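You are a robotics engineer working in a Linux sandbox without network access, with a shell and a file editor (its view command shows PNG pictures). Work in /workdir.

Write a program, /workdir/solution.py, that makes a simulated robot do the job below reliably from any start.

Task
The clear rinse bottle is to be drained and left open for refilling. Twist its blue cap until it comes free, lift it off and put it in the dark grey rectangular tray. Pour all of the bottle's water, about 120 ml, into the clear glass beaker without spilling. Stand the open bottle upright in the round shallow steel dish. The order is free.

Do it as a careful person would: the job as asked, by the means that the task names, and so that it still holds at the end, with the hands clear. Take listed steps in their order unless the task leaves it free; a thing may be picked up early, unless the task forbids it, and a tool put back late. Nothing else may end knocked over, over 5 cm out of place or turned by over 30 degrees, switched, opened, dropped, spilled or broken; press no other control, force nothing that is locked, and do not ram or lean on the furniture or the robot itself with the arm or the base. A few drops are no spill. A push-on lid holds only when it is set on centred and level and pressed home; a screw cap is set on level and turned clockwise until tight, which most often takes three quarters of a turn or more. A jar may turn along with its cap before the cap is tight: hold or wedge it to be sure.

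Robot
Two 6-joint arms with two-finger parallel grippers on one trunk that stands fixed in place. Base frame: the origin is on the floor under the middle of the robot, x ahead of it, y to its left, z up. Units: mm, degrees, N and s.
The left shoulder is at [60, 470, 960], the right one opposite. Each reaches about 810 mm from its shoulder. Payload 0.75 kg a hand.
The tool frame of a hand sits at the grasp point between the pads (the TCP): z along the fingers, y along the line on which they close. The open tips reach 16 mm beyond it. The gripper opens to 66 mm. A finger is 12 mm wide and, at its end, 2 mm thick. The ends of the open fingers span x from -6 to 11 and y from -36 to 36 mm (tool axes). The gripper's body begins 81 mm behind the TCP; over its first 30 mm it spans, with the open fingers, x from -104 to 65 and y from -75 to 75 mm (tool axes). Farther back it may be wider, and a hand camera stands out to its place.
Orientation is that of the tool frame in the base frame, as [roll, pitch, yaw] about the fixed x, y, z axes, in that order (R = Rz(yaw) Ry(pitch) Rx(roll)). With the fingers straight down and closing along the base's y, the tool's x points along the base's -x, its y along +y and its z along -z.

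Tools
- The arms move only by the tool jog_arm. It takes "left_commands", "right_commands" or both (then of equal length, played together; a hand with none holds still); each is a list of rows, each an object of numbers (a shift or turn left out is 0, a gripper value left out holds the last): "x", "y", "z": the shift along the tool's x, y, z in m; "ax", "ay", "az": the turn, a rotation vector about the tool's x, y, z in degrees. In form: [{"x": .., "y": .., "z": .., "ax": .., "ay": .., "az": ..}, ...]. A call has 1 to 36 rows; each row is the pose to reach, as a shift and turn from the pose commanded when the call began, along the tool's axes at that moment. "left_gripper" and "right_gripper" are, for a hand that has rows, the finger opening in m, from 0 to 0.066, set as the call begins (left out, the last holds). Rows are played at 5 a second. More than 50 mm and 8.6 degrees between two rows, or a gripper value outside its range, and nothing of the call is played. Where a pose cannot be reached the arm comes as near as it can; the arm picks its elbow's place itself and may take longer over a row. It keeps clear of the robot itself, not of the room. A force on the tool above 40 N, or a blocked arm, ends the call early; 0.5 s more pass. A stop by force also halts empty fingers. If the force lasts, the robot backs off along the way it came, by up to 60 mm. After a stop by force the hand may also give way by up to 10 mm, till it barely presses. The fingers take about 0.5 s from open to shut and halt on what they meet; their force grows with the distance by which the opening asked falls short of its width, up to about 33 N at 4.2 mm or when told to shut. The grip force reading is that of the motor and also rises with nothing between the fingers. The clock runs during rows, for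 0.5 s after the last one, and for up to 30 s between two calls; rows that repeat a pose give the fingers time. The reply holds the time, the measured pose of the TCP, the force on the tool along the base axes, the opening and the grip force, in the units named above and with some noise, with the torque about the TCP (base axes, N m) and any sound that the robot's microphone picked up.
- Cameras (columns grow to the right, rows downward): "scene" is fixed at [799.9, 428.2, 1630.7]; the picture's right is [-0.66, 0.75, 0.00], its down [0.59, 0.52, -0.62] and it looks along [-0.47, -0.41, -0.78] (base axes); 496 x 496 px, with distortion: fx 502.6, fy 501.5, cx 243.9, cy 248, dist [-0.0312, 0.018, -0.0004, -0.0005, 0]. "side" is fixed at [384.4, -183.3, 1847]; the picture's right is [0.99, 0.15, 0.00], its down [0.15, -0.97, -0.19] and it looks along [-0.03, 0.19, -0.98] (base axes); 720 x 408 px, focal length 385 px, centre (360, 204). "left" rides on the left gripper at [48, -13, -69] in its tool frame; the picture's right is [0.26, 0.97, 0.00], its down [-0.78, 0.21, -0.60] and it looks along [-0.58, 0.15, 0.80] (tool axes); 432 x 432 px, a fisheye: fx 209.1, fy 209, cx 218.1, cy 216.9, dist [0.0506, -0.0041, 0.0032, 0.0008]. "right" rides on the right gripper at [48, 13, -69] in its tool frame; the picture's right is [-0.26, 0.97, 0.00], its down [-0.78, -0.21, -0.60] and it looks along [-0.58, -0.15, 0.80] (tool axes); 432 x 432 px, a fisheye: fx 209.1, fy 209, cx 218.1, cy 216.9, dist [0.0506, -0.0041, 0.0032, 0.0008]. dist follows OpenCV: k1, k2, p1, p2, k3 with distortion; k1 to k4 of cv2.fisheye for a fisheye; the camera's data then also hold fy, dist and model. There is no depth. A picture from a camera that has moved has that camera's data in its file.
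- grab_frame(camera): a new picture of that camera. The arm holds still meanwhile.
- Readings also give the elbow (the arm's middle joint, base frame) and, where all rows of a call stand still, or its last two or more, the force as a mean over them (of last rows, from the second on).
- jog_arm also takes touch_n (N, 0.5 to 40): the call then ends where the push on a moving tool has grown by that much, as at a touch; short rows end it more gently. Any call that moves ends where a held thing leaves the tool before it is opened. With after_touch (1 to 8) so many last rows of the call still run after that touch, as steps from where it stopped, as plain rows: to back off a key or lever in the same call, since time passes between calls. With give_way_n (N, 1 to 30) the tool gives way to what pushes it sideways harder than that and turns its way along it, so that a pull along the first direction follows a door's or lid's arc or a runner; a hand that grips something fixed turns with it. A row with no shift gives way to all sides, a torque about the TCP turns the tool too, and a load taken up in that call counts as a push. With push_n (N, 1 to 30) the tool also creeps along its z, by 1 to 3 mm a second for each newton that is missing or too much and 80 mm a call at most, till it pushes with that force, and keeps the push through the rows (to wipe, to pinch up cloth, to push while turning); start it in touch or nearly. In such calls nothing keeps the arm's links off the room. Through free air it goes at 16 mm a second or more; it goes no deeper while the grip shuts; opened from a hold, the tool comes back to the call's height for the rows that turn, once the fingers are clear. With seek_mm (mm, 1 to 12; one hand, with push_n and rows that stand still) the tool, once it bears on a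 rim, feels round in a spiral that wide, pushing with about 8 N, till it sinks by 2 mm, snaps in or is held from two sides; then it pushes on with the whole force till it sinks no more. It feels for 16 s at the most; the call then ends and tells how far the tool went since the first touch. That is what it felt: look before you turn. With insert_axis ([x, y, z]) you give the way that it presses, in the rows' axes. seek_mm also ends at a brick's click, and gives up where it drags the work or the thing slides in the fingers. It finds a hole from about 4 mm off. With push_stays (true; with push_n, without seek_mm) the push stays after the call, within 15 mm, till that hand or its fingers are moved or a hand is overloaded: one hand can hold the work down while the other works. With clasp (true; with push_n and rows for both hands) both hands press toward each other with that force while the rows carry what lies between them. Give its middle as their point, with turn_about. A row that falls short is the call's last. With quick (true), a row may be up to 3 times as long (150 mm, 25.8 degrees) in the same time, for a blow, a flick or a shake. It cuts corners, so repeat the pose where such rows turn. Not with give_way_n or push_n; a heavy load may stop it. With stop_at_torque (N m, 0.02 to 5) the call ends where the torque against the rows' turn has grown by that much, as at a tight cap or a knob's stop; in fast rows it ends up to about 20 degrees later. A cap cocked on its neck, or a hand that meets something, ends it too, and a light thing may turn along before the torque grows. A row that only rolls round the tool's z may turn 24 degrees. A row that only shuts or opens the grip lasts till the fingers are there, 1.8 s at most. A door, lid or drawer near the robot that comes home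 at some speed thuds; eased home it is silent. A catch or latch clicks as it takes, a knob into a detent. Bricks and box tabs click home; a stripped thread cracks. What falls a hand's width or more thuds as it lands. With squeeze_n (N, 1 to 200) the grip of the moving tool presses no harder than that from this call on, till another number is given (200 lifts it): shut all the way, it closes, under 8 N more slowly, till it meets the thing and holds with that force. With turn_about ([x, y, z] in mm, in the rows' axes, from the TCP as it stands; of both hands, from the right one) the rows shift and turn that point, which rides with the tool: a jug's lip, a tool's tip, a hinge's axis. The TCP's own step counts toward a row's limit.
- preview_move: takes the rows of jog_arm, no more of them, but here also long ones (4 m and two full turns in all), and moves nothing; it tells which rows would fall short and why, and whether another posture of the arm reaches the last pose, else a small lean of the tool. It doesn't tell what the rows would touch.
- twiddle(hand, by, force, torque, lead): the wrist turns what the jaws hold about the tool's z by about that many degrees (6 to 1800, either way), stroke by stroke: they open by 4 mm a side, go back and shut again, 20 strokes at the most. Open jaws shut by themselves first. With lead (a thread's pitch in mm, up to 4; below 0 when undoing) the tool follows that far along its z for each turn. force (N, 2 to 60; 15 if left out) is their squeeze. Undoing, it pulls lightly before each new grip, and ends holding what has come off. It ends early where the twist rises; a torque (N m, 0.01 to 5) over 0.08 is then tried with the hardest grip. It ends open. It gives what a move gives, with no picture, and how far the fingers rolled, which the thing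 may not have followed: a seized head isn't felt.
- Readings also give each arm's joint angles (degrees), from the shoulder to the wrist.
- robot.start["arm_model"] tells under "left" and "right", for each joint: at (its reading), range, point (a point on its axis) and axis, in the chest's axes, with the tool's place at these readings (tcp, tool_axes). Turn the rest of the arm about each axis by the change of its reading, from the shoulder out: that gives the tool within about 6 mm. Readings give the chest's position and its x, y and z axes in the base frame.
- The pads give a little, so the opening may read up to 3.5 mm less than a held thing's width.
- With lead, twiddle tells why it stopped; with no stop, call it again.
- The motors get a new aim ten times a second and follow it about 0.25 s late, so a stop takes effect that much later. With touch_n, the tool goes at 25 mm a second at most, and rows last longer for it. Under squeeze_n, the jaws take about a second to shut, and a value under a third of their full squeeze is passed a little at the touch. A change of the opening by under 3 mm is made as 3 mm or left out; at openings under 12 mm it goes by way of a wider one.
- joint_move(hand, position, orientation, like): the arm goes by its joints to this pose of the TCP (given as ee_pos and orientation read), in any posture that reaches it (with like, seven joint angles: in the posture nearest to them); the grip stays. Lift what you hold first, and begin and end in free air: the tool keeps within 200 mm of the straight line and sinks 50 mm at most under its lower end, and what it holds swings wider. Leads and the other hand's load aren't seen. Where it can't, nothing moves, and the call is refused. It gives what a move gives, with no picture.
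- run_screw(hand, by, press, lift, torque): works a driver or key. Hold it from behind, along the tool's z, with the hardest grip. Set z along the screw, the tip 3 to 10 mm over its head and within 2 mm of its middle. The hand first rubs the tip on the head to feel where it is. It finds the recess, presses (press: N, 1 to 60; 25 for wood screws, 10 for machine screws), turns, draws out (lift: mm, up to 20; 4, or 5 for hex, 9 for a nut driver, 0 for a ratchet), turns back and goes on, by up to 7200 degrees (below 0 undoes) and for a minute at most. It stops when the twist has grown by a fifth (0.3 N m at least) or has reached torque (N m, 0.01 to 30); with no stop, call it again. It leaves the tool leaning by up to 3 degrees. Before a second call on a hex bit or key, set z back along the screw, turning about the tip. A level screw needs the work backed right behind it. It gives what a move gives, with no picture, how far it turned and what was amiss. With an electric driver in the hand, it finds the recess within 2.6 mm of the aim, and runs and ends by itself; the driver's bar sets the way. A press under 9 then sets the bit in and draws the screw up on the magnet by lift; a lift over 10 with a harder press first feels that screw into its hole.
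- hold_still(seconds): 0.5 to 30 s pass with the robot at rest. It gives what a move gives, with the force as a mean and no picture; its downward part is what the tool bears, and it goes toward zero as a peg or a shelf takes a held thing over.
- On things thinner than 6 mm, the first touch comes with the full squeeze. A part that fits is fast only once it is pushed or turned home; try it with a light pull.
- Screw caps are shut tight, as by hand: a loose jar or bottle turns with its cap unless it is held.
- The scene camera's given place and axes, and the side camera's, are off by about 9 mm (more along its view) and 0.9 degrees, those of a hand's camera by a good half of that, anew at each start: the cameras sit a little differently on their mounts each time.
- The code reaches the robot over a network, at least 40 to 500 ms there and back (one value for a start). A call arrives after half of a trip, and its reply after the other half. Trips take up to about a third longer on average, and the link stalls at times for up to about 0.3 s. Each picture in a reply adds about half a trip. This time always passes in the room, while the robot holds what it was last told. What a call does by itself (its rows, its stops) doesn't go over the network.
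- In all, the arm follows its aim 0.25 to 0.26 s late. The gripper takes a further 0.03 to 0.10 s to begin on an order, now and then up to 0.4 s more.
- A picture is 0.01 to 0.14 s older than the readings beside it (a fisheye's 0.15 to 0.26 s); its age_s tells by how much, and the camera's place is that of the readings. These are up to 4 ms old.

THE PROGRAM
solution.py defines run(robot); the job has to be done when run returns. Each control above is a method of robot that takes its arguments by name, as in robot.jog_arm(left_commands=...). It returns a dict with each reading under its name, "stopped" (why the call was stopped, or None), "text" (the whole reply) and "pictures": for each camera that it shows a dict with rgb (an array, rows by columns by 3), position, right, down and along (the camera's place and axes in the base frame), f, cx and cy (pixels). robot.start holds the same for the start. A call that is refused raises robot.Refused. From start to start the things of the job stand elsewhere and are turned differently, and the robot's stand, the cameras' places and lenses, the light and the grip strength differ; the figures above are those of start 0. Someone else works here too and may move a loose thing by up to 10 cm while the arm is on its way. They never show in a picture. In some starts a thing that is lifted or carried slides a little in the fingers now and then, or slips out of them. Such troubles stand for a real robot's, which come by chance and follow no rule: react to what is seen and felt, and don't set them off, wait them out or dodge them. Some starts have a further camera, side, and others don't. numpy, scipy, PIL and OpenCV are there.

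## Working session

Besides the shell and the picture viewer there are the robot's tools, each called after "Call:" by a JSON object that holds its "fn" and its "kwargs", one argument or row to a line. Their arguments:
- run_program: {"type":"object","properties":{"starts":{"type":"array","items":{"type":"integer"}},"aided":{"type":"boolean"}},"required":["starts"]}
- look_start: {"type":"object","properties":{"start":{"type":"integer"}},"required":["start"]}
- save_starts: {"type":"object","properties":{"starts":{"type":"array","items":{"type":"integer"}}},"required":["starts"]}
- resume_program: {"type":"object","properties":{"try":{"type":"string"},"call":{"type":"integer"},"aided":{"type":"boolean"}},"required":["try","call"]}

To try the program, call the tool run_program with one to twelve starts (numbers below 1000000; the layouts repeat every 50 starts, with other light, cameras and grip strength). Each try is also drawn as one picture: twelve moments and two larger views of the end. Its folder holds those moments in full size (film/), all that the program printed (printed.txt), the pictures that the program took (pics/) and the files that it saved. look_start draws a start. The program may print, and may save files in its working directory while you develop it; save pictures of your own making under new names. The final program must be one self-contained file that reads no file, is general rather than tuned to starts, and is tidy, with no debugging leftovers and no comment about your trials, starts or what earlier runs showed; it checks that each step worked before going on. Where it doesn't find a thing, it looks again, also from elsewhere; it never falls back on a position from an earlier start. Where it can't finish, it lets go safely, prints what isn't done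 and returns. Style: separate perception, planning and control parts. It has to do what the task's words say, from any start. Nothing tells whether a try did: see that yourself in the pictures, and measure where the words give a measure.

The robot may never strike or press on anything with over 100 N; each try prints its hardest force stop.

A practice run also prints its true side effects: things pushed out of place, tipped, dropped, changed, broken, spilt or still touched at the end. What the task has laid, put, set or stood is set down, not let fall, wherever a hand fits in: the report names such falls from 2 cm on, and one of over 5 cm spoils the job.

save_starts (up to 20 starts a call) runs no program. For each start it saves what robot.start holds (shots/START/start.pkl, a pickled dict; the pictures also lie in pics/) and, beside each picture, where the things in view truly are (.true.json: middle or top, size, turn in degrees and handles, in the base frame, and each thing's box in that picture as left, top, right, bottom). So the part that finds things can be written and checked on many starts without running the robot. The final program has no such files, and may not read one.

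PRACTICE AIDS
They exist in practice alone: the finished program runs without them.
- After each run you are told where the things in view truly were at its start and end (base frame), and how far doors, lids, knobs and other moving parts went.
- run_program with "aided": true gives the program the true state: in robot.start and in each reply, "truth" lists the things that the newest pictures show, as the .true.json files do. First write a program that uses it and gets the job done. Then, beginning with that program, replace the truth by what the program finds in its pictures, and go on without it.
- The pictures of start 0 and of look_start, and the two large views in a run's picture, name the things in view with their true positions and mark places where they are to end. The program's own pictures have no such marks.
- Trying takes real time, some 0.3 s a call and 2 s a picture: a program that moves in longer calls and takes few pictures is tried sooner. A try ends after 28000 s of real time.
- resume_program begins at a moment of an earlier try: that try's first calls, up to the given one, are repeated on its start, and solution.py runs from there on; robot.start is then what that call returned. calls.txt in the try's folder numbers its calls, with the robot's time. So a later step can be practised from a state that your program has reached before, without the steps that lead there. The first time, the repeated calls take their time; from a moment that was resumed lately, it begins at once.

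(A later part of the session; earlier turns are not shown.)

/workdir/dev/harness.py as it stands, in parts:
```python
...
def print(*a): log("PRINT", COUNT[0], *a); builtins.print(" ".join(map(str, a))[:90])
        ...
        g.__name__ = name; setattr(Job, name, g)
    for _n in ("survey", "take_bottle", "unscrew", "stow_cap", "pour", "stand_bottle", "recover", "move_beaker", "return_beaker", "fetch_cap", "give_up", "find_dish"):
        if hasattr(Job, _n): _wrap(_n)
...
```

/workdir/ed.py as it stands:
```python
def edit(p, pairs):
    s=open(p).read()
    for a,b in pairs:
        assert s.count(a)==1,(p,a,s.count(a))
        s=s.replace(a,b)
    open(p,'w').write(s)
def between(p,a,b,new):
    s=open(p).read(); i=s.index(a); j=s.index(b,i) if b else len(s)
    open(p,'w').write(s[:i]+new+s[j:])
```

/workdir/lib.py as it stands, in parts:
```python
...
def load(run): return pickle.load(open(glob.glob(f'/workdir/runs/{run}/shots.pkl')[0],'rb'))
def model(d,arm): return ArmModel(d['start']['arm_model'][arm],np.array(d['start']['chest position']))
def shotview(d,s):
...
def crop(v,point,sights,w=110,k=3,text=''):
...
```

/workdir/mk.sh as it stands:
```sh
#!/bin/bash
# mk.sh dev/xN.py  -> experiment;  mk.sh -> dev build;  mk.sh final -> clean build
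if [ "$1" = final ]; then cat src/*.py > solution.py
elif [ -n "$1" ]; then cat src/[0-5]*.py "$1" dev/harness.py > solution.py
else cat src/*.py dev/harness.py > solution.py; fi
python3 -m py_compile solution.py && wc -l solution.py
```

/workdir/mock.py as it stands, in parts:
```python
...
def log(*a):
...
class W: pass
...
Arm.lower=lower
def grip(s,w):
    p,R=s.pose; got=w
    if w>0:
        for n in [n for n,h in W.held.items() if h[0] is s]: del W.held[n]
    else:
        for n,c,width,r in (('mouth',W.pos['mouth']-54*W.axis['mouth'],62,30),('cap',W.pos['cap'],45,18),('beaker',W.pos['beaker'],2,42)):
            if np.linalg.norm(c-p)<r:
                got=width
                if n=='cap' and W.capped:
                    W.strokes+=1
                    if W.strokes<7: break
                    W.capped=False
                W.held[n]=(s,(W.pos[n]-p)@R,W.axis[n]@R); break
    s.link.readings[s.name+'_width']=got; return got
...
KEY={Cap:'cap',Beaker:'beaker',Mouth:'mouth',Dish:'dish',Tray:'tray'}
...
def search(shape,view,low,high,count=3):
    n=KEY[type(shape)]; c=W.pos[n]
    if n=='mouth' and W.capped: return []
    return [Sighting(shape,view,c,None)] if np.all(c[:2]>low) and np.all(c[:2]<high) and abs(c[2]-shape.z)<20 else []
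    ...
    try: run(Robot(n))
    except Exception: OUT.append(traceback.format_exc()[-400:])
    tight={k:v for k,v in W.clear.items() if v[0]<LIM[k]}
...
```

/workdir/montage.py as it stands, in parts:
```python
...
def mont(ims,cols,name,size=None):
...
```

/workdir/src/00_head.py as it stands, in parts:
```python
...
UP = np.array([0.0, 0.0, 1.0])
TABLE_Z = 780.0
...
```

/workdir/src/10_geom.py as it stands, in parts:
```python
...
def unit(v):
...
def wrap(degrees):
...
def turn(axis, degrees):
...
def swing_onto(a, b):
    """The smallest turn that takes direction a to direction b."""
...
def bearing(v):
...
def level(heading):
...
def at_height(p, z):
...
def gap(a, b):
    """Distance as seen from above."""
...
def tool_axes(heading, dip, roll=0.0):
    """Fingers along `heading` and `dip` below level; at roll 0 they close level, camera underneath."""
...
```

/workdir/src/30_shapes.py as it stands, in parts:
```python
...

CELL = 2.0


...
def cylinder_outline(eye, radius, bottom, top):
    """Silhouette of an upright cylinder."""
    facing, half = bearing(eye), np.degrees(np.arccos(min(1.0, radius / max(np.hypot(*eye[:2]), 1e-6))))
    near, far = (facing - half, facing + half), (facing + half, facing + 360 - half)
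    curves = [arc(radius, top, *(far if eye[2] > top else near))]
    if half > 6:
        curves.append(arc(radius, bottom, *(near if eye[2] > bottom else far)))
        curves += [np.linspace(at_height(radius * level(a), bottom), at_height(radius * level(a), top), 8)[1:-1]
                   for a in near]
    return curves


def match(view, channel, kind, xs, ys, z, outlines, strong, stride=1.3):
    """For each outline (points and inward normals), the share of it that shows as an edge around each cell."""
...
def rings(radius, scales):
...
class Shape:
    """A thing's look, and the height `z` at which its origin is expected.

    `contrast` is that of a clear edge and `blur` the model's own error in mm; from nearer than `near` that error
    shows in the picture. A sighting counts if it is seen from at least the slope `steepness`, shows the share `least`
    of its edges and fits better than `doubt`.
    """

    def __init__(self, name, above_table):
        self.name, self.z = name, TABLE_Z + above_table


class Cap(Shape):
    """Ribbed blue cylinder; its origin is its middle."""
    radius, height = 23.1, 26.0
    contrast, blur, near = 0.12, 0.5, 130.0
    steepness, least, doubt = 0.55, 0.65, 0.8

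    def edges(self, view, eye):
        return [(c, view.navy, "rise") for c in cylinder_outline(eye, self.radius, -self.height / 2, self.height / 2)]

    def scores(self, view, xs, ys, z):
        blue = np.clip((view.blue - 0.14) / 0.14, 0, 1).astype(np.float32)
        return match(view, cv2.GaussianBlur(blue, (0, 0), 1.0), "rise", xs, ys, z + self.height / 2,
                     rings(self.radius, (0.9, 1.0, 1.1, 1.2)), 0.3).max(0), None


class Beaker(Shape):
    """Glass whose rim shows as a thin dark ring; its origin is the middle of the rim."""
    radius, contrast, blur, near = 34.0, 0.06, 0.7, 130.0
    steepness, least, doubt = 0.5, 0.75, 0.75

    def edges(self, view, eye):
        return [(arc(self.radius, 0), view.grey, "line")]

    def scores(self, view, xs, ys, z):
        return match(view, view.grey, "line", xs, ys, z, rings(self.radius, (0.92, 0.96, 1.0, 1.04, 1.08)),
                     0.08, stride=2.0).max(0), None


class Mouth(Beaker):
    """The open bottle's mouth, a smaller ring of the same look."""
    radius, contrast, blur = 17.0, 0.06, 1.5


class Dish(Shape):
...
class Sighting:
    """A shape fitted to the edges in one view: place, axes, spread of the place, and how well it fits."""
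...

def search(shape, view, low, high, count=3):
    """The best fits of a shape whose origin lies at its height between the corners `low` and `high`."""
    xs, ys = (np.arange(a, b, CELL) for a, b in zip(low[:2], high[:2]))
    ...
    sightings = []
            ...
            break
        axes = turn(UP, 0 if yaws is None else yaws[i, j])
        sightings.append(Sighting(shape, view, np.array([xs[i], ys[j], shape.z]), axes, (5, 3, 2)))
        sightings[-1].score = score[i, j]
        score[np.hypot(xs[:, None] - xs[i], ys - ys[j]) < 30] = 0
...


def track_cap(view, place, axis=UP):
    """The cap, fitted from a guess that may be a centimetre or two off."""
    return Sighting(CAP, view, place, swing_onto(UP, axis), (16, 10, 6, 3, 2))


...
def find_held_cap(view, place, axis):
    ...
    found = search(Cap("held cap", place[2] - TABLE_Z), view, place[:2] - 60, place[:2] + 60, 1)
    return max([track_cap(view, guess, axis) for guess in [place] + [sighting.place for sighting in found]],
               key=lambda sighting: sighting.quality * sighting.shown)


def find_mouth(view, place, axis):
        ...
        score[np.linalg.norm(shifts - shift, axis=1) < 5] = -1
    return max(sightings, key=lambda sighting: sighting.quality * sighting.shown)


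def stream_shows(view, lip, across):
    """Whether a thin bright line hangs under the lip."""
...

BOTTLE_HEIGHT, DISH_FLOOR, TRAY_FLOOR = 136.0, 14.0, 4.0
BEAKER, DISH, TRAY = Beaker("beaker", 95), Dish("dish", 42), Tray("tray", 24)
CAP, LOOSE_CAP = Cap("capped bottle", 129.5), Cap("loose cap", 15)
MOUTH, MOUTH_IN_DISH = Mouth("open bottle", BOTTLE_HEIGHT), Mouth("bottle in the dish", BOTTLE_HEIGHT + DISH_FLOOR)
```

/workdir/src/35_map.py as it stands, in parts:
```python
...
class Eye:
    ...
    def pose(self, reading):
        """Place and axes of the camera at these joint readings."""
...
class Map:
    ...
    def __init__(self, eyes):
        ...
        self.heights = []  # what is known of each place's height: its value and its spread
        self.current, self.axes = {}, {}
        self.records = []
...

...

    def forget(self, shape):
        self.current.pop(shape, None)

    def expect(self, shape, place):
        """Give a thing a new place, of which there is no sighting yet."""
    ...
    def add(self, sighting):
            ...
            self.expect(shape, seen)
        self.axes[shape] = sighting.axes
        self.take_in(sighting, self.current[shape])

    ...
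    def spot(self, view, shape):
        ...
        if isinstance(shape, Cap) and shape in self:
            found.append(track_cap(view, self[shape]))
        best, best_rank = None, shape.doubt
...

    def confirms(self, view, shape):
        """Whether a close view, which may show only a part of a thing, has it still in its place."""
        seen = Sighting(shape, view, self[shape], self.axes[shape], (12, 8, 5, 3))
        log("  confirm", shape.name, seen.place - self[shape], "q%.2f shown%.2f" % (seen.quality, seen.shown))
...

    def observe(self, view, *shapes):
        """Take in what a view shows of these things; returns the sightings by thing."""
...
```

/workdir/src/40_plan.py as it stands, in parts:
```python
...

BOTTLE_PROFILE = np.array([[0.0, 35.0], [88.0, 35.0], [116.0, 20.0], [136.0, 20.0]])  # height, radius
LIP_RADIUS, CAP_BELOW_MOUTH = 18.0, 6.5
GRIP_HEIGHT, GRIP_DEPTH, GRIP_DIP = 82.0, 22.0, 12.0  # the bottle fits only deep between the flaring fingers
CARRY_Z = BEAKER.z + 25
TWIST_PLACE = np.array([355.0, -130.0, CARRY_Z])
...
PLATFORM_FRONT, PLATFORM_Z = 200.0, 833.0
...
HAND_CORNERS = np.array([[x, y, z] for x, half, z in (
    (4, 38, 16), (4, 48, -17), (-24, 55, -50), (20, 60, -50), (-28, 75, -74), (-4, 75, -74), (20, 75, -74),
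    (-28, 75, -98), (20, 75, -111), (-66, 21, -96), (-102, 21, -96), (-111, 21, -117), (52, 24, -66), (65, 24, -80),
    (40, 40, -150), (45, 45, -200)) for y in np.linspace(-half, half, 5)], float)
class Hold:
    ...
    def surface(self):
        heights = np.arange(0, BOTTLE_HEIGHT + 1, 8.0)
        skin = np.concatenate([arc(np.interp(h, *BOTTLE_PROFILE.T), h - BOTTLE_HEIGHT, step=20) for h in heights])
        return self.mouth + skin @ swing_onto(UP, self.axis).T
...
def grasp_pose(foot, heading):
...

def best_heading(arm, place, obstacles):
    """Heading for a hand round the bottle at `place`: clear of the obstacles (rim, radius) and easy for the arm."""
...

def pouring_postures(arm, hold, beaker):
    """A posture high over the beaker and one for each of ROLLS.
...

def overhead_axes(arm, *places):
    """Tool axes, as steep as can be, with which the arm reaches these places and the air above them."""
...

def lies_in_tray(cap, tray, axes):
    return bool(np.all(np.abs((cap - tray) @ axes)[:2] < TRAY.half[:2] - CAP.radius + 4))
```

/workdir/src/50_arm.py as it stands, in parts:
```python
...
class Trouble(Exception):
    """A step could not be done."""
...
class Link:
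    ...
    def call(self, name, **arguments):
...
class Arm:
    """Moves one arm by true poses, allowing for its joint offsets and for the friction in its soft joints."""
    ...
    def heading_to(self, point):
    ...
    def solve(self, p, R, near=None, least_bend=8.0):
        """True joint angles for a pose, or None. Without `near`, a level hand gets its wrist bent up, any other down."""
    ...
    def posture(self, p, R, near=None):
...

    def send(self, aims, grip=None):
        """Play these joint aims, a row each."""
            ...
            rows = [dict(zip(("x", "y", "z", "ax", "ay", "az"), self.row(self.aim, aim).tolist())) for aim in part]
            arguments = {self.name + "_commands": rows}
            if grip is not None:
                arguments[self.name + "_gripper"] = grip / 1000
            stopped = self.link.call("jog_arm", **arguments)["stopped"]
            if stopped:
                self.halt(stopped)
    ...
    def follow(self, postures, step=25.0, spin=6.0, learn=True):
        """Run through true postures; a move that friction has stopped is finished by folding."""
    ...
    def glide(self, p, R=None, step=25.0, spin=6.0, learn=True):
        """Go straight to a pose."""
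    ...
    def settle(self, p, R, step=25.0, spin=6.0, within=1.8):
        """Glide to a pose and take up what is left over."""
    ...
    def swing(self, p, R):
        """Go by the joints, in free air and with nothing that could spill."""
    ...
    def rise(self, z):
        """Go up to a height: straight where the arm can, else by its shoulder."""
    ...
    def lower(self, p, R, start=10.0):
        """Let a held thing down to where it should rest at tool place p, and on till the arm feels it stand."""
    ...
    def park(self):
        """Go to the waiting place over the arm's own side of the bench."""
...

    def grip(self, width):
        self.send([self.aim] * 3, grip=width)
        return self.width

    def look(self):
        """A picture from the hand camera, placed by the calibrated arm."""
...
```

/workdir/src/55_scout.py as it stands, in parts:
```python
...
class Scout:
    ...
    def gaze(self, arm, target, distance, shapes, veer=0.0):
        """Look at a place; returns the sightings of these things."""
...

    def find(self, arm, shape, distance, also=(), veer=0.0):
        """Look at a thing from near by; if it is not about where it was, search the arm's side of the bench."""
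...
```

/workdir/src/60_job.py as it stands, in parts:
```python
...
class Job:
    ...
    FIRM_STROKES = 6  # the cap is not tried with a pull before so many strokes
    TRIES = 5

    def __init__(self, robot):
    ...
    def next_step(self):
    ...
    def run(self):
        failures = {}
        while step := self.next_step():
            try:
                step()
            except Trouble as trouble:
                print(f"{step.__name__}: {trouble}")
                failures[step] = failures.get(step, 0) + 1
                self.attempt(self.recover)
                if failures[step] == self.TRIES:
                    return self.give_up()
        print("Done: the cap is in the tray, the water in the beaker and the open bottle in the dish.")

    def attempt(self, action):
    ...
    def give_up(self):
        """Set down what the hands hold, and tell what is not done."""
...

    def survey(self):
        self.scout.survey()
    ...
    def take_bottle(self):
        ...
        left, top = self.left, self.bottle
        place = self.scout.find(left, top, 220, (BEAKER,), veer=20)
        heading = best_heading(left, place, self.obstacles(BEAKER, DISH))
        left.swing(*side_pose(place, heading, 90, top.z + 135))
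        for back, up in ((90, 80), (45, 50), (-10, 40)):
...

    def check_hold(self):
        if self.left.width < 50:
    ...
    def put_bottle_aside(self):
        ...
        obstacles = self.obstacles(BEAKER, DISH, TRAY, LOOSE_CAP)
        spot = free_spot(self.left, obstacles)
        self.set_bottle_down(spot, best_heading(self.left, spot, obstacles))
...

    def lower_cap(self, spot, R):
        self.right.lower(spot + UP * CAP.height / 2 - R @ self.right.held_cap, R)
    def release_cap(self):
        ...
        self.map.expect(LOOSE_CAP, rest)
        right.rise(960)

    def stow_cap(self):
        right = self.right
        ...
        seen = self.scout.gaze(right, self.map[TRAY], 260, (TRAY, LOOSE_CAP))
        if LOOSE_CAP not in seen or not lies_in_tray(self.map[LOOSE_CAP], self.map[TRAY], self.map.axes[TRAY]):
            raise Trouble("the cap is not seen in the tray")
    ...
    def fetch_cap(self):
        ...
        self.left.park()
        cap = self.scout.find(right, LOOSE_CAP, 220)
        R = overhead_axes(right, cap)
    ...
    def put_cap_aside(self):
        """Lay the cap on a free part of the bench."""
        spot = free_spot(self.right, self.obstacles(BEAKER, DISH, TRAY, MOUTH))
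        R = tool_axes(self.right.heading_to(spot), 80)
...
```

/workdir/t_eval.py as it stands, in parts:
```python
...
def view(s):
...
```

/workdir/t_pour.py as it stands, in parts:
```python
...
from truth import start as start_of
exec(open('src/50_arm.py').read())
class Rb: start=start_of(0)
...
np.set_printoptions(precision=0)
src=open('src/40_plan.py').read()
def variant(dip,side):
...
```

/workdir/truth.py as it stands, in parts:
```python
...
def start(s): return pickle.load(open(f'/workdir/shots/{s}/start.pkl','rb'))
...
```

View /workdir/view/a.png

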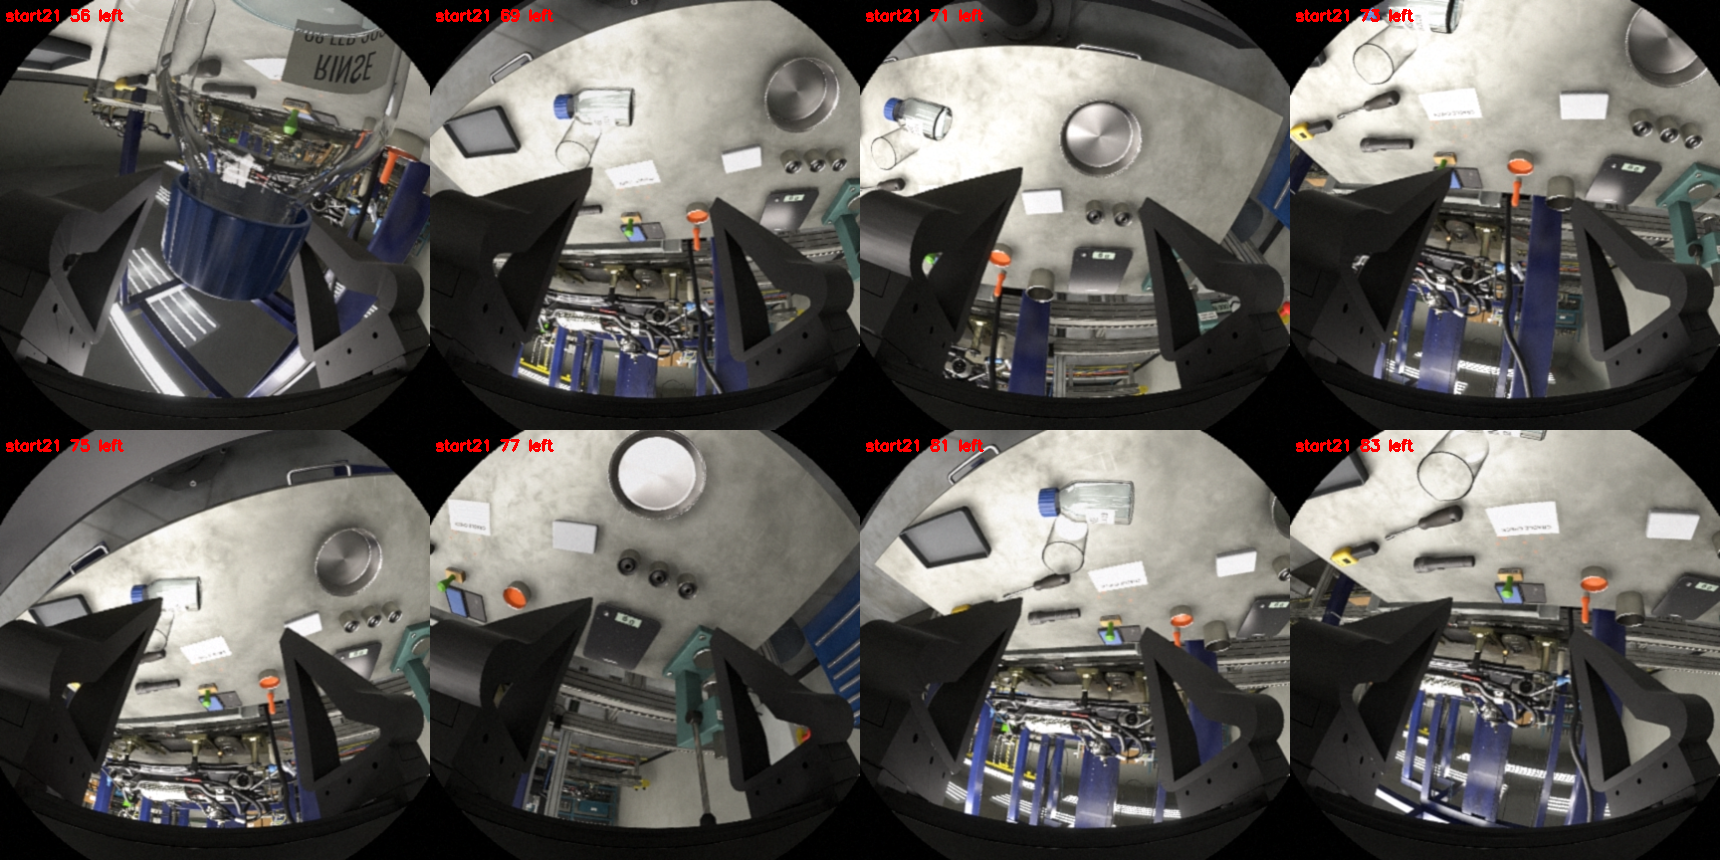

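```bash
cd /workdir; python3 - <<'E'
from ed import *
edit('src/30_shapes.py',[
("""        curves += [np.linspace(at_height(radius * level(a), bottom), at_height(radius * level(a), top), 8)[1:-1]
                   for a in near]
""","""        heights = np.linspace(bottom, top, 5 + int((top - bottom) / 8))[1:-1, None]
        curves += [radius * level(a) + UP * heights for a in near]
"""),
("""    of its edges and fits better than `doubt`.
    \"\"\"
""","""    of its edges and fits better than `doubt`. Where its `scores` tell no heading, each of `headings` is tried.
    \"\"\"
    headings = (0.0,)
"""),
("""        blue = np.clip((view.blue - 0.14) / 0.14, 0, 1).astype(np.float32)
        return match(view, cv2.GaussianBlur(blue, (0, 0), 1.0), "rise", xs, ys, z + self.height / 2,
                     rings(self.radius, (0.9, 1.0, 1.1, 1.2)), 0.3).max(0), None
""","""        blue = np.clip((view.blue - 0.14) / 0.14, 0, 1).astype(np.float32)
        return match(view, cv2.GaussianBlur(blue, (0, 0), 1.0), "rise", xs, ys, z + self.height / 2,
                     rings(self.radius, self.scales), 0.3).max(0), None


class LyingCap(Cap):
    \"\"\"The cap on its side, its axis along x.\"\"\"
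    ON_SIDE = turn([0, 1, 0], 90)
    headings, scales = np.arange(0, 180, 15.0), (0.7, 0.8, 0.9, 1.0)
    steepness = 0.7

    def edges(self, view, eye):
        return [(c @ self.ON_SIDE.T, channel, kind) for c, channel, kind in super().edges(view, eye @ self.ON_SIDE)]


class LyingBottle(LyingCap):
    \"\"\"The closed bottle on its side: the cap, and behind it the dark outline of the glass.\"\"\"
    headings, doubt = np.arange(0, 360, 15.0), 0.7

    def edges(self, view, eye):
        _, *body = cylinder_outline(eye @ self.ON_SIDE, BOTTLE_RADIUS - 1, -CAP_OVER_FOOT, SHOULDER_HEIGHT - CAP_OVER_FOOT)
        return super().edges(view, eye) + [(c @ self.ON_SIDE.T, view.grey, "line") for c in body]
"""),
("    radius, height = 23.1, 26.0\n","    radius, height, scales = 23.1, 26.0, (0.9, 1.0, 1.1, 1.2)\n"),
("""        axes = turn(UP, 0 if yaws is None else yaws[i, j])
        sightings.append(Sighting(shape, view, np.array([xs[i], ys[j], shape.z]), axes, (5, 3, 2)))
""","""        sightings.append(best_of(Sighting(shape, view, np.array([xs[i], ys[j], shape.z]), turn(UP, yaw), (5, 3, 2))
                                 for yaw in (shape.headings if yaws is None else [yaws[i, j]])))
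"""),
("def search(shape,","""def best_of(sightings):
    return max(sightings, key=lambda sighting: sighting.quality * sighting.shown)


def search(shape,"""),
("""    return max([track_cap(view, guess, axis) for guess in [place] + [sighting.place for sighting in found]],
               key=lambda sighting: sighting.quality * sighting.shown)
""","""    return best_of(track_cap(view, guess, axis) for guess in [place] + [sighting.place for sighting in found])
"""),
("""    return max(sightings, key=lambda sighting: sighting.quality * sighting.shown)


def stream""","""    return best_of(sightings)


def stream"""),
("swing_onto(UP, axis), (16, 10, 6, 3, 2))","swing_onto(UP, axis), WIDE_REACHES)"),
("CELL = 2.0\n","""BOTTLE_RADIUS, SHOULDER_HEIGHT, BOTTLE_HEIGHT, CAP_OVER_FOOT = 35.0, 88.0, 136.0, 129.5
DISH_FLOOR, TRAY_FLOOR = 14.0, 4.0
CELL = 2.0
WIDE_REACHES = (16, 10, 6, 3, 2)  # pixels, round by round, for a guess that may be a centimetre or two off
"""),
('''    """The cap, fitted from a guess that may be a centimetre or two off."""\n''',""),
("BOTTLE_HEIGHT, DISH_FLOOR, TRAY_FLOOR = 136.0, 14.0, 4.0\n",""),
("""CAP, LOOSE_CAP = Cap("capped bottle", 129.5), Cap("loose cap", 15)
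""","""CAP, LYING_BOTTLE = Cap("capped bottle", CAP_OVER_FOOT), LyingBottle("lying bottle", BOTTLE_RADIUS)
LOOSE_CAP, LYING_CAP = Cap("loose cap", 15), LyingCap("lying cap", 25)
"""),
])
E
cat > t_lie.py <<'E'
from lib import *
ims=[]; shape=globals()[sys.argv[1]]
for a in sys.argv[2:]:
    if '/' in a: run,a=a.split('/'); d=load(run)
    s=[s for s in d['shots'] if s['n']==int(a)][0]; v=shotview(d,s); c=np.array(s['truth']['cap']['centre'],float); b=np.array(s['truth']['lab bottle']['centre'],float)
    t=time.time(); f=search(shape,v,c[:2]-125,c[:2]+125); t=time.time()-t
    back=[Sighting(shape,v,x.place,turn(UP,180)@x.axes,(5,3,2)).quality for x in f[:1]]
    print(a,'t%.1f'%t,'steep %.2f'%unit(v.origin-c)[2],[(x.place-c,round(wrap(bearing(x.axes[:,0])-bearing(c-b))),'q%.2f s%.2f sc%.2f'%(x.quality,x.shown,x.score)) for x in f],'reversed',np.round(back,2).tolist(),'upright',['%.2f'%x.quality for x in search(LOOSE_CAP,v,c[:2]-40,c[:2]+40,1)])
    ims.append(cv2.resize(crop(v,(b+c)/2 if shape is LYING_BOTTLE else c,[(x,(255,0,0)) for x in f[:1]],w=min(400,int(209*210/np.linalg.norm(v.origin-c))),k=3,text=a),(400,400)))
mont(ims,4,'view/a.png')
E
python3 t_lie.py LYING_BOTTLE 024_start21/69 71 75 81
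```

```text
69 t1.4 steep 0.81 [(array([  4.8,  -8.3, -10. ]), -1, 'q0.73 s1.00 sc0.61')] reversed [0.41] upright ['0.68']
71 t2.5 steep 0.71 [(array([  3.1, -19. , -16.5]), -1, 'q0.61 s1.00 sc0.64'), (array([  3.1, -19.7, -17.1]), -1, 'q0.59 s1.00 sc0.31')] reversed [0.5] upright ['0.71']
75 t1.3 steep 0.78 [(array([  8. , -11.1,  -9.7]), -3, 'q0.70 s0.69 sc0.55')] reversed [0.37] upright ['0.65']
81 t2.6 steep 0.86 [(array([ 3.1, -2.9, -5.7]), -1, 'q0.65 s1.00 sc0.62'), (array([  4.6,  -8.9, -17. ]), 170, 'q0.37 s1.00 sc0.44')] reversed [0.41] upright ['0.57']
```

View /workdir/view/a.png

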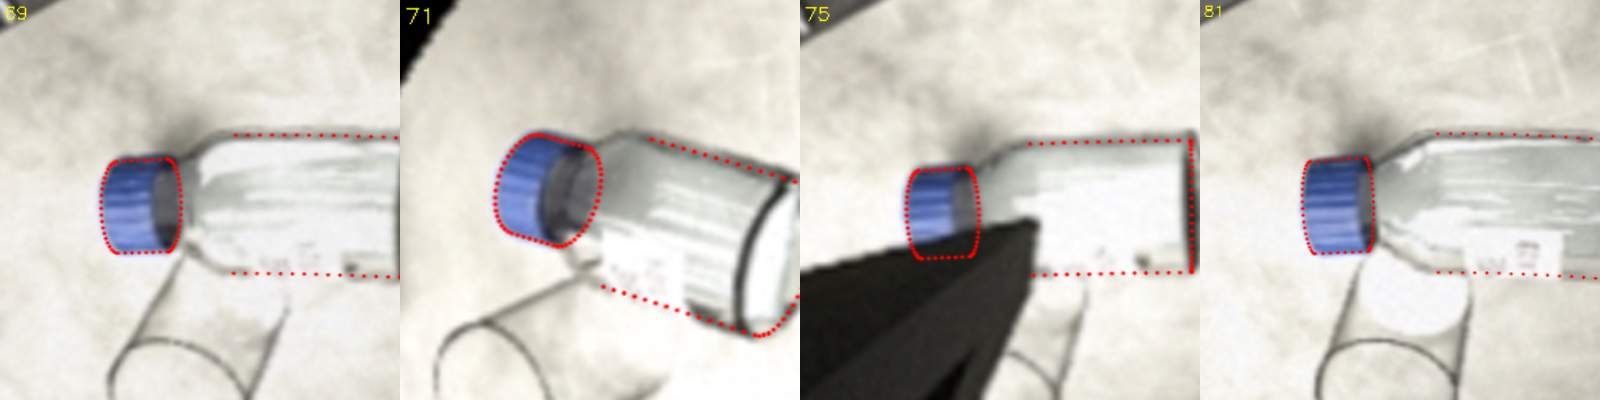

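```bash
cd /workdir; python3 - <<'E'
from ed import *
edit('src/30_shapes.py',[
("""    headings, doubt = np.arange(0, 360, 15.0), 0.7

    def edges(self, view, eye):
        _, *body = cylinder_outline(eye @ self.ON_SIDE, BOTTLE_RADIUS - 1, -CAP_OVER_FOOT, SHOULDER_HEIGHT - CAP_OVER_FOOT)
        return super().edges(view, eye) + [(c @ self.ON_SIDE.T, view.grey, "line") for c in body]
""","""    headings, blur, near = np.arange(0, 360, 15.0), 3.0, 300.0
    least, doubt = 0.5, 0.55

    def edges(self, view, eye):
        abreast = at_height(eye @ self.ON_SIDE, 0)
        _, *body = cylinder_outline(abreast, BOTTLE_RADIUS - 1, 2 - CAP_OVER_FOOT, SHOULDER_HEIGHT - CAP_OVER_FOOT)
        return super().edges(view, eye) + [(c @ self.ON_SIDE.T, view.grey, "line") for c in body]
""")])
edit('src/35_map.py',[
("self.current, self.axes = {}, {}","self.current, self.headings = {}, {}"),
("""    def forget(self, shape):
        self.current.pop(shape, None)
""","""    def axes(self, shape):
        return turn(UP, self.headings.get(shape, 0.0))

    def forget(self, *shapes):
        for shape in shapes:
            self.current.pop(shape, None)
"""),
("self.axes[shape] = sighting.axes","self.headings[shape] = bearing(sighting.axes[:, 0])"),
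("found.append(track_cap(view, self[shape]))","found.append(Sighting(shape, view, self[shape], self.axes(shape), WIDE_REACHES))"),
("self.axes[shape], (12","self.axes(shape), (12"),
])
edit('src/40_plan.py',[
("BOTTLE_PROFILE = np.array([[0.0, 35.0], [88.0, 35.0], [116.0, 20.0], [136.0, 20.0]])  # height, radius",
 "BOTTLE_PROFILE = np.array([[0, SHOULDER_HEIGHT, 116, BOTTLE_HEIGHT], [BOTTLE_RADIUS, BOTTLE_RADIUS, 20, 20]])  # height, radius"),
("np.interp(h, *BOTTLE_PROFILE.T)","np.interp(h, *BOTTLE_PROFILE)"),
("CARRY_Z = BEAKER","CAP_GRIP = np.array([2.0, 0.0, 9.0])  # the middle of a cap pinched from above, in tool axes\nCARRY_Z = BEAKER"),
])
between('src/40_plan.py','def best_heading','def pouring_postures','''def room_for_grasp(arm, place, heading, obstacles):
    """How far a hand round the bottle at `place` keeps from the obstacles (rim, radius); -inf if it cannot get there."""
    p, R = grasp_pose(at_height(place, TABLE_Z), heading)
    if arm.solve(p, R) is None:
        return -np.inf
    points = p + HAND_CORNERS @ R.T
    room = np.maximum(points[:, 0] - PLATFORM_FRONT, points[:, 2] - PLATFORM_Z).min()
    for rim, radius in obstacles:
        room = min(room, np.maximum(np.hypot(*(points - rim)[:, :2].T) - radius, points[:, 2] - rim[2]).min())
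    return room


def best_heading(arm, place, obstacles):
    """Heading for a hand round the bottle at `place`: clear of the obstacles and easy for the arm."""
    def cost(veer):
        heading = arm.heading_to(place) + veer
        p, R = grasp_pose(at_height(place, TABLE_Z), heading)
        cramped = 215 - gap(p - R[:, 2] * arm.model.hand, arm.model.shoulder)
        return 0.2 * abs(veer) + 3 * max(0, 16 - room_for_grasp(arm, place, heading, obstacles)) + 0.3 * max(0, cramped)

    return arm.heading_to(place) + min(range(-50, 51, 5), key=cost)


def raising_path(cap, heading):
    """Places of a lying bottle's cap as it is stood up. The foot first drags, so it ends where its body lay."""
    for angle in np.arange(10, 96, 5.0):
        ahead, up, _ = turn(UP, angle) @ [CAP_OVER_FOOT, BOTTLE_RADIUS, 0]
        drag = 55 * min(1.0, angle / 55)
        yield at_height(cap + level(heading) * (ahead + drag - CAP_OVER_FOOT), TABLE_Z + up)


''')
between('src/40_plan.py','def overhead_axes','def lies_in_tray','''def reaches_down(arm, R, *places):
    """Whether the arm, with these tool axes, reaches the places and the air above them."""
    return all(arm.solve(p + UP * up, R, least_bend=35.0) is not None for p in places for up in (-20, 90))


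def overhead_axes(arm, *places, along=None):
    """Tool axes, as steep as can be, to reach places from above; with `along`, the fingers close across that heading."""
    heading = arm.heading_to(places[0])
    roll = 0.0 if along is None else wrap(2 * (along - heading)) / 2
    for dip in range(90, 54, -5):
        R = tool_axes(heading, dip, -roll)
        if reaches_down(arm, R, *places):
            return R
    return None


def free_spot(arm, obstacles, ys):
    """The place on the bench, at one of `ys` and within reach from above, that is farthest from the obstacles."""
    spots = [np.array([x, y, TABLE_Z]) for x in (360, 400, 440) for y in ys]
    spots = [spot for spot in spots if reaches_down(arm, tool_axes(arm.heading_to(spot), 90), spot + UP * 140)]
    return max(spots, key=lambda spot: min((gap(spot, rim) - radius for rim, radius in obstacles), default=0))


''')
edit('src/50_arm.py',[
("def send(self, aims, grip=None):","def send(self, aims, **grip):"),
("""            arguments = {self.name + "_commands": rows}
            if grip is not None:
                arguments[self.name + "_gripper"] = grip / 1000
            stopped = self.link.call("jog_arm", **arguments)["stopped"]
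""","""            stopped = self.link.call("jog_arm", **{self.name + "_commands": rows}, **grip)["stopped"]
"""),
("""    def grip(self, width):
        self.send([self.aim] * 3, grip=width)
""","""    def grip(self, width, squeeze=200):
        self.send([self.aim] * (3 if squeeze == 200 else 8), **{self.name + "_gripper": width / 1000}, squeeze_n=squeeze)
"""),
])
between('src/55_scout.py','    def find(','    def survey','''    def find_any(self, arm, shapes, distance, also=(), veer=0.0):
        """Look from near by at a thing that has one of these shapes, and tell which.

        If it is not about where it was, search the arm's side of the bench.
        """
        for place in [None, *self.ROUND * (1, 1 if arm is self.left else -1)]:
            if place is not None:
                self.gaze(arm, at_height(place, max(shapes[0].z, BEAKER.z)), 280, shapes, veer)
            for shape in shapes:
                if shape in self.map and shape in self.gaze(arm, self.map[shape], distance, (shape, *also), veer):
                    self.map.forget(*(other for other in shapes if other is not shape))
                    return shape
                self.map.forget(shape)
        raise Trouble(f"the {shapes[0].name} was not found")

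    def find(self, arm, shape, distance, also=(), veer=0.0):
        return self.map[self.find_any(arm, (shape,), distance, also, veer)]

''')
edit('src/60_job.py',[
("""        place = self.scout.find(left, top, 220, (BEAKER,), veer=20)
        heading = best_heading(left, place, self.obstacles(BEAKER, DISH))
""","""        if self.scout.find_any(left, (CAP, LYING_BOTTLE) if top is CAP else (top,), 220, (BEAKER,), veer=20) is not top:
            return self.raise_bottle()
        place, obstacles = self.map[top], self.obstacles(BEAKER, DISH)
        heading = best_heading(left, place, obstacles)
        if top is CAP and room_for_grasp(left, place, heading, obstacles) < 2:
            return self.shift_bottle()
"""),
("""    def check_hold(self):""","""    def nearer_arm(self, place):
        \"\"\"The arm on that side of the bench; both go to their waiting places.\"\"\"
        self.left.park()
        self.right.park()
        return self.left if place[1] > 0 else self.right

    def raise_bottle(self):
        \"\"\"Stand a fallen bottle up by its cap, held so lightly that it swivels between the pads.\"\"\"
        arm = self.nearer_arm(self.map[LYING_BOTTLE])
        R = self.pinch_cap(arm, LYING_BOTTLE, squeeze=SQUEEZE)
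        path = list(raising_path(arm.pose[0] + R @ CAP_GRIP, self.map.headings[LYING_BOTTLE]))
        self.map.forget(LYING_BOTTLE)
        for part in np.array_split(path, 3):
            arm.follow([arm.posture(cap - R @ CAP_GRIP - UP * 3, R, arm.joints) for cap in part], 8, learn=False)
            arm.look()
        self.leave_bottle(arm)
        print("The bottle had fallen over and has been stood up again.")
        raise SystemExit if False else Trouble("raised")

    def shift_bottle(self):
        \"\"\"Carry the closed bottle by its cap to where the left hand has room to take it.\"\"\"
        arm = self.nearer_arm(self.map[CAP])
        foot = free_spot(arm, self.obstacles(BEAKER, DISH, TRAY), range(0, 151, 25))
        R = self.pinch_cap(arm, CAP)
        arm.load = self.FULL_KG
        self.map.forget(CAP)
        arm.glide(arm.pose[0] + UP * (CARRY_Z - TABLE_Z), step=12)
        R = tool_axes(arm.heading_to(foot), 0) @ tool_axes(arm.heading_to(arm.pose[0]), 0).T @ R
        arm.glide(at_height(foot, arm.pose[0][2]), R, step=15)
        arm.lower(foot + UP * CAP_OVER_FOOT - R @ CAP_GRIP, R)
        self.leave_bottle(arm)

    def leave_bottle(self, arm):
        p, R = arm.pose
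        self.map.expect(CAP, at_height(p + R @ CAP_GRIP, CAP.z))
        arm.grip(Arm.OPEN)
        arm.load = 0.0
        arm.rise(1040)
        arm.park()

    def check_hold(self):"""),
("spot = free_spot(self.left, obstacles)","spot = free_spot(self.left, obstacles, range(0, 421, 30))"),
("free_spot(self.right, self.obstacles(BEAKER, DISH, TRAY, MOUTH))","free_spot(self.right, self.obstacles(BEAKER, DISH, TRAY, MOUTH), range(-420, 1, 30))"),
("self.map.axes[TRAY]","self.map.axes(TRAY)"),
("""    def lower_cap(self""","""    def pinch_cap(self, arm, shape, squeeze=200):
        \"\"\"Come down on a cap, looking at it on the way, and shut the fingers on it; returns the tool's axes.\"\"\"
        first = self.map[shape]
        for up in (120, 80, 50):
            R = overhead_axes(arm, self.map[shape], along=self.map.headings[shape] if isinstance(shape, LyingCap) else None)
            if R is None:
                raise Trouble("the cap is out of reach")
            if up > 100:
                arm.swing(at_height(first, max(first[2] + up, 1000)), R)
            arm.settle(self.map[shape] + UP * up, R)
            if not self.map.observe(arm.look(), shape) or gap(self.map[shape], first) > 30:
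                raise Trouble("the cap is not where it was")
        arm.grip(58)
        arm.glide(self.map[shape] - R @ CAP_GRIP, R, step=6)
        if not 20 < arm.grip(0, squeeze) < 52:
            raise Trouble("the cap is not between the fingers")
        return R

    def lower_cap(self"""),
("    TRIES = 5\n","    TRIES = 5\n"),
])
between('src/60_job.py','        cap = self.scout.find(right, LOOSE_CAP, 220)','        right.rise(960)\n\n    def put_cap_aside','''        self.pinch_cap(right, self.scout.find_any(right, (LOOSE_CAP, LYING_CAP), 220))
        self.cap, right.held_cap = "in the hand", CAP_GRIP
        self.map.forget(LOOSE_CAP, LYING_CAP)
''')
edit('dev/harness.py',[("TN = {","SQUEEZE = 9\nTN = {'lying bottle': 'cap', 'lying cap': 'cap', "),('"give_up", "find_dish"','"give_up", "find_dish", "raise_bottle", "shift_bottle"')])
E
python3 - <<'E'
import pickle,numpy as np
s=pickle.load(open('/workdir/shots/0/start.pkl','rb')); print(s['arm_model']['left']['range'], s['arm_model']['right']['range'])
E
python3 t_lie.py LYING_BOTTLE 024_start21/69 71 75 81; sed -n 55,64p runs/024_start21/calls.txt | cut -c1-100
```

```text
[[-175.0, 175.0], [-104.0, 70.0], [0.0, 0.0], [2.0, 178.0], [-175.0, 175.0], [-105.0, 126.0], [-175.0, 175.0]] [[-175.0, 175.0], [-104.0, 70.0], [0.0, 0.0], [2.0, 178.0], [-175.0, 175.0], [-105.0, 126.0], [-175.0, 175.0]]
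69 t1.6 steep 0.81 [(array([ 2.5, -3.8, -3.5]), -3, 'q0.75 s1.00 sc0.61')] reversed [0.42] upright ['0.68']
71 t2.7 steep 0.71 [(array([  3.1, -18.7, -15.9]), 0, 'q0.67 s1.00 sc0.64'), (array([  3. , -18.5, -16. ]), 0, 'q0.64 s1.00 sc0.31')] reversed [0.53] upright ['0.71']
75 t1.4 steep 0.78 [(array([ 6. , -7.4, -3.9]), -4, 'q0.68 s0.67 sc0.55')] reversed [0.37] upright ['0.65']
81 t2.7 steep 0.86 [(array([ 1.7, -0.8, -1.1]), -1, 'q0.66 s1.00 sc0.62'), (array([ 2.4, -0.3, -1.5]), 180, 'q0.50 s1.00 sc0.44')] reversed [0.4] upright ['0.57']
55 95.2 s jog_arm
56 95.5 s grab_frame
57 100.0 s jog_arm
58 101.6 s jog_arm
59 105.3 s jog_arm
60 106.3 s joint_move
61 108.1 s hold_still
62 109.5 s jog_arm
63 110.5 s joint_move
64 111.8 s jog_arm
```

```bash
cd /workdir; python3 - <<'E'
from ed import *
edit('src/60_job.py',[
("""        arm = self.nearer_arm(self.map[LYING_BOTTLE])
""","""        print("The bottle has fallen over.")
        arm, heading = self.nearer_arm(self.map[LYING_BOTTLE]), self.map.headings[LYING_BOTTLE]
"""),
("CAP_GRIP, self.map.headings[LYING_BOTTLE]))","CAP_GRIP, heading))"),
("""        print("The bottle had fallen over and has been stood up again.")
        raise SystemExit if False else Trouble("raised")
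""",""),
("TRIES = 5","TRIES = 7"),
("""        failures = {}
        while step := self.next_step():
            try:
""","""        tries = {}
        while step := self.next_step():
            tries[step] = tries.get(step, 0) + 1
            if tries[step] > self.TRIES:
                return self.give_up()
            try:
"""),
("""                failures[step] = failures.get(step, 0) + 1
                self.attempt(self.recover)
                if failures[step] == self.TRIES:
                    return self.give_up()
""","""                self.attempt(self.recover)
"""),
])
E
./mk.sh && OMP_NUM_THREADS=1 python3 mock.py 0 1 2 3 21
```

```text
1802 solution.py
0 FAIL 14 8 {} ['(arm, target, distance, veer) else {}\n           ~~~~~~~~~~~~~~~~^^^^^^^^^^^^^^^^^^^^^\n  File "src/35_map.py",'] 1 
```

```bash
cd /workdir; python3 - <<'E'
from ed import *
edit('mock.py',[("    n=KEY[type(shape)]; c=W.pos[n]\n","    if isinstance(shape,LyingCap): return []\n    n=KEY[type(shape)]; c=W.pos[n]\n"),("def grip(s,w):","def grip(s,w,squeeze=200):"),("OUT.append(traceback.format_exc()[-400:])","OUT.append(traceback.format_exc()[-110:]); log(traceback.format_exc())")])
E
OMP_NUM_THREADS=1 python3 mock.py -v 0 | tail -12
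```

```text
STEP stow_cap
  confirm tray [-0.  0.  0.] q0.95 shown0.39
cap let go [ 1. -1. -3.] 0.95
STEP pour
  refit open bottle q0.95 miss [-0.  0.  0.] left over [0. 0. 0.] mouth [-53.   0. -33.] slid 0.0
  rim [ 0.  0. -0.] mouth q0.95
  refit open bottle q0.95 miss [ 0.  0. -0.] left over [-0.  0.  0.] mouth [-53.   0. -33.] slid 0.0
  rim [ 0.  0. -0.] mouth q0.95
  refit open bottle q0.95 miss [-0.  0. -0.] left over [ 0.  0. -0.] mouth [-53.   0. -33.] slid 0.0
  rim [ 0.  0. -0.] mouth q0.95
STEP stand_bottle
0 ok 76 28 {} [] 0 
```

Call:
{"fn": "resume_program", "kwargs": {
  "try": "024_start21",
  "call": 67,
  "aided": true
}}

```text
start 21: the program ran to its end; ended at 380 s after 129 calls; force stops 0; side effects: none; picture: runs/025_start21/film.png
truly, at the start (base frame, mm): lab bottle middle [431.0, 61.0, 848.0], turned 107.0 degrees; cap middle [431.0, 61.0, 909.0], turned 107.0 degrees; cap tray top [355.0, -370.0, 784.0], turned -104.0 degrees; lab beaker middle [448.0, -75.0, 827.0], turned 135.0 degrees; nut dish top [428.0, 342.0, 794.0], turned 178.0 degrees; steel parts dish middle [428.0, 342.0, 801.0], turned 178.0 degrees; cap tray middle [355.0, -370.0, 792.0], turned -104.0 degrees
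truly, at the end (base frame, mm): lab bottle middle [425.0, -13.0, 852.0], turned 113.0 degrees; cap middle [431.0, -45.0, 903.0], turned 113.0 degrees; cap tray top [355.0, -370.0, 784.0], turned -104.0 degrees; lab beaker middle [473.0, -85.0, 827.0], turned 137.0 degrees; nut dish top [428.0, 342.0, 794.0], turned 178.0 degrees; steel parts dish middle [428.0, 342.0, 801.0], turned 178.0 degrees; cap tray middle [355.0, -370.0, 792.0], turned -104.0 degrees; suspension bush middle [600.0, 360.0, 800.0], turned -90.0 degrees; felt wiping block middle [590.0, 240.0, 789.0], turned -80.0 degrees; nut driver middle [580.0, -250.0, 795.0], turned -82.0 degrees; suspension bush middle [600.0, 425.0, 800.0], turned -90.0 degrees; suspension bush middle [600.0, 490.0, 800.0], turned -90.0 degrees; scan button middle [610.0, -545.0, 819.0], slid to -0.0 (shut 0.0, open 3.0); left bench drawer middle [429.0, 350.0, 673.0], slid to 0.0 (shut 0.0, open 340.0); barcode scanner middle [610.0, -520.0, 798.0], turned -90.0 degrees; right bench drawer middle [429.0, -250.0, 673.0], slid to 0.0 (shut 0.0, open 340.0)
truly, parts that move: scan button slides from 0 (shut) to 3 (open) mm: -0 at the start, -0 to -0 on the way, -0 at the end; right bench drawer slides from 0 (shut) to 340 (open) mm: 0 at the start, 0 to 0 on the way, 0 at the end; left bench drawer slides from 0 (shut) to 340 (open) mm: 0 at the start, 0 to 0 on the way, 0 at the end; parts scale tare button slides from 0 (shut) to 2 (open) mm: -0 at the start, -0 to -0 on the way, -0 at the end
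The bottle has fallen over.
take_bottle: the right arm cannot reach [415.  -5. 920.]
take_bottle: the bottle is not between the fingers
take_bottle: the bottle is not where it was
take_bottle: the bottle is not where it was
take_bottle: the bottle is not between the fingers
pot
    return max(spots, key=lambda spot: min((gap(spot, rim) - radius for rim, radius in obstacles), default=0))
ValueError: max() iterable argument is empty
```

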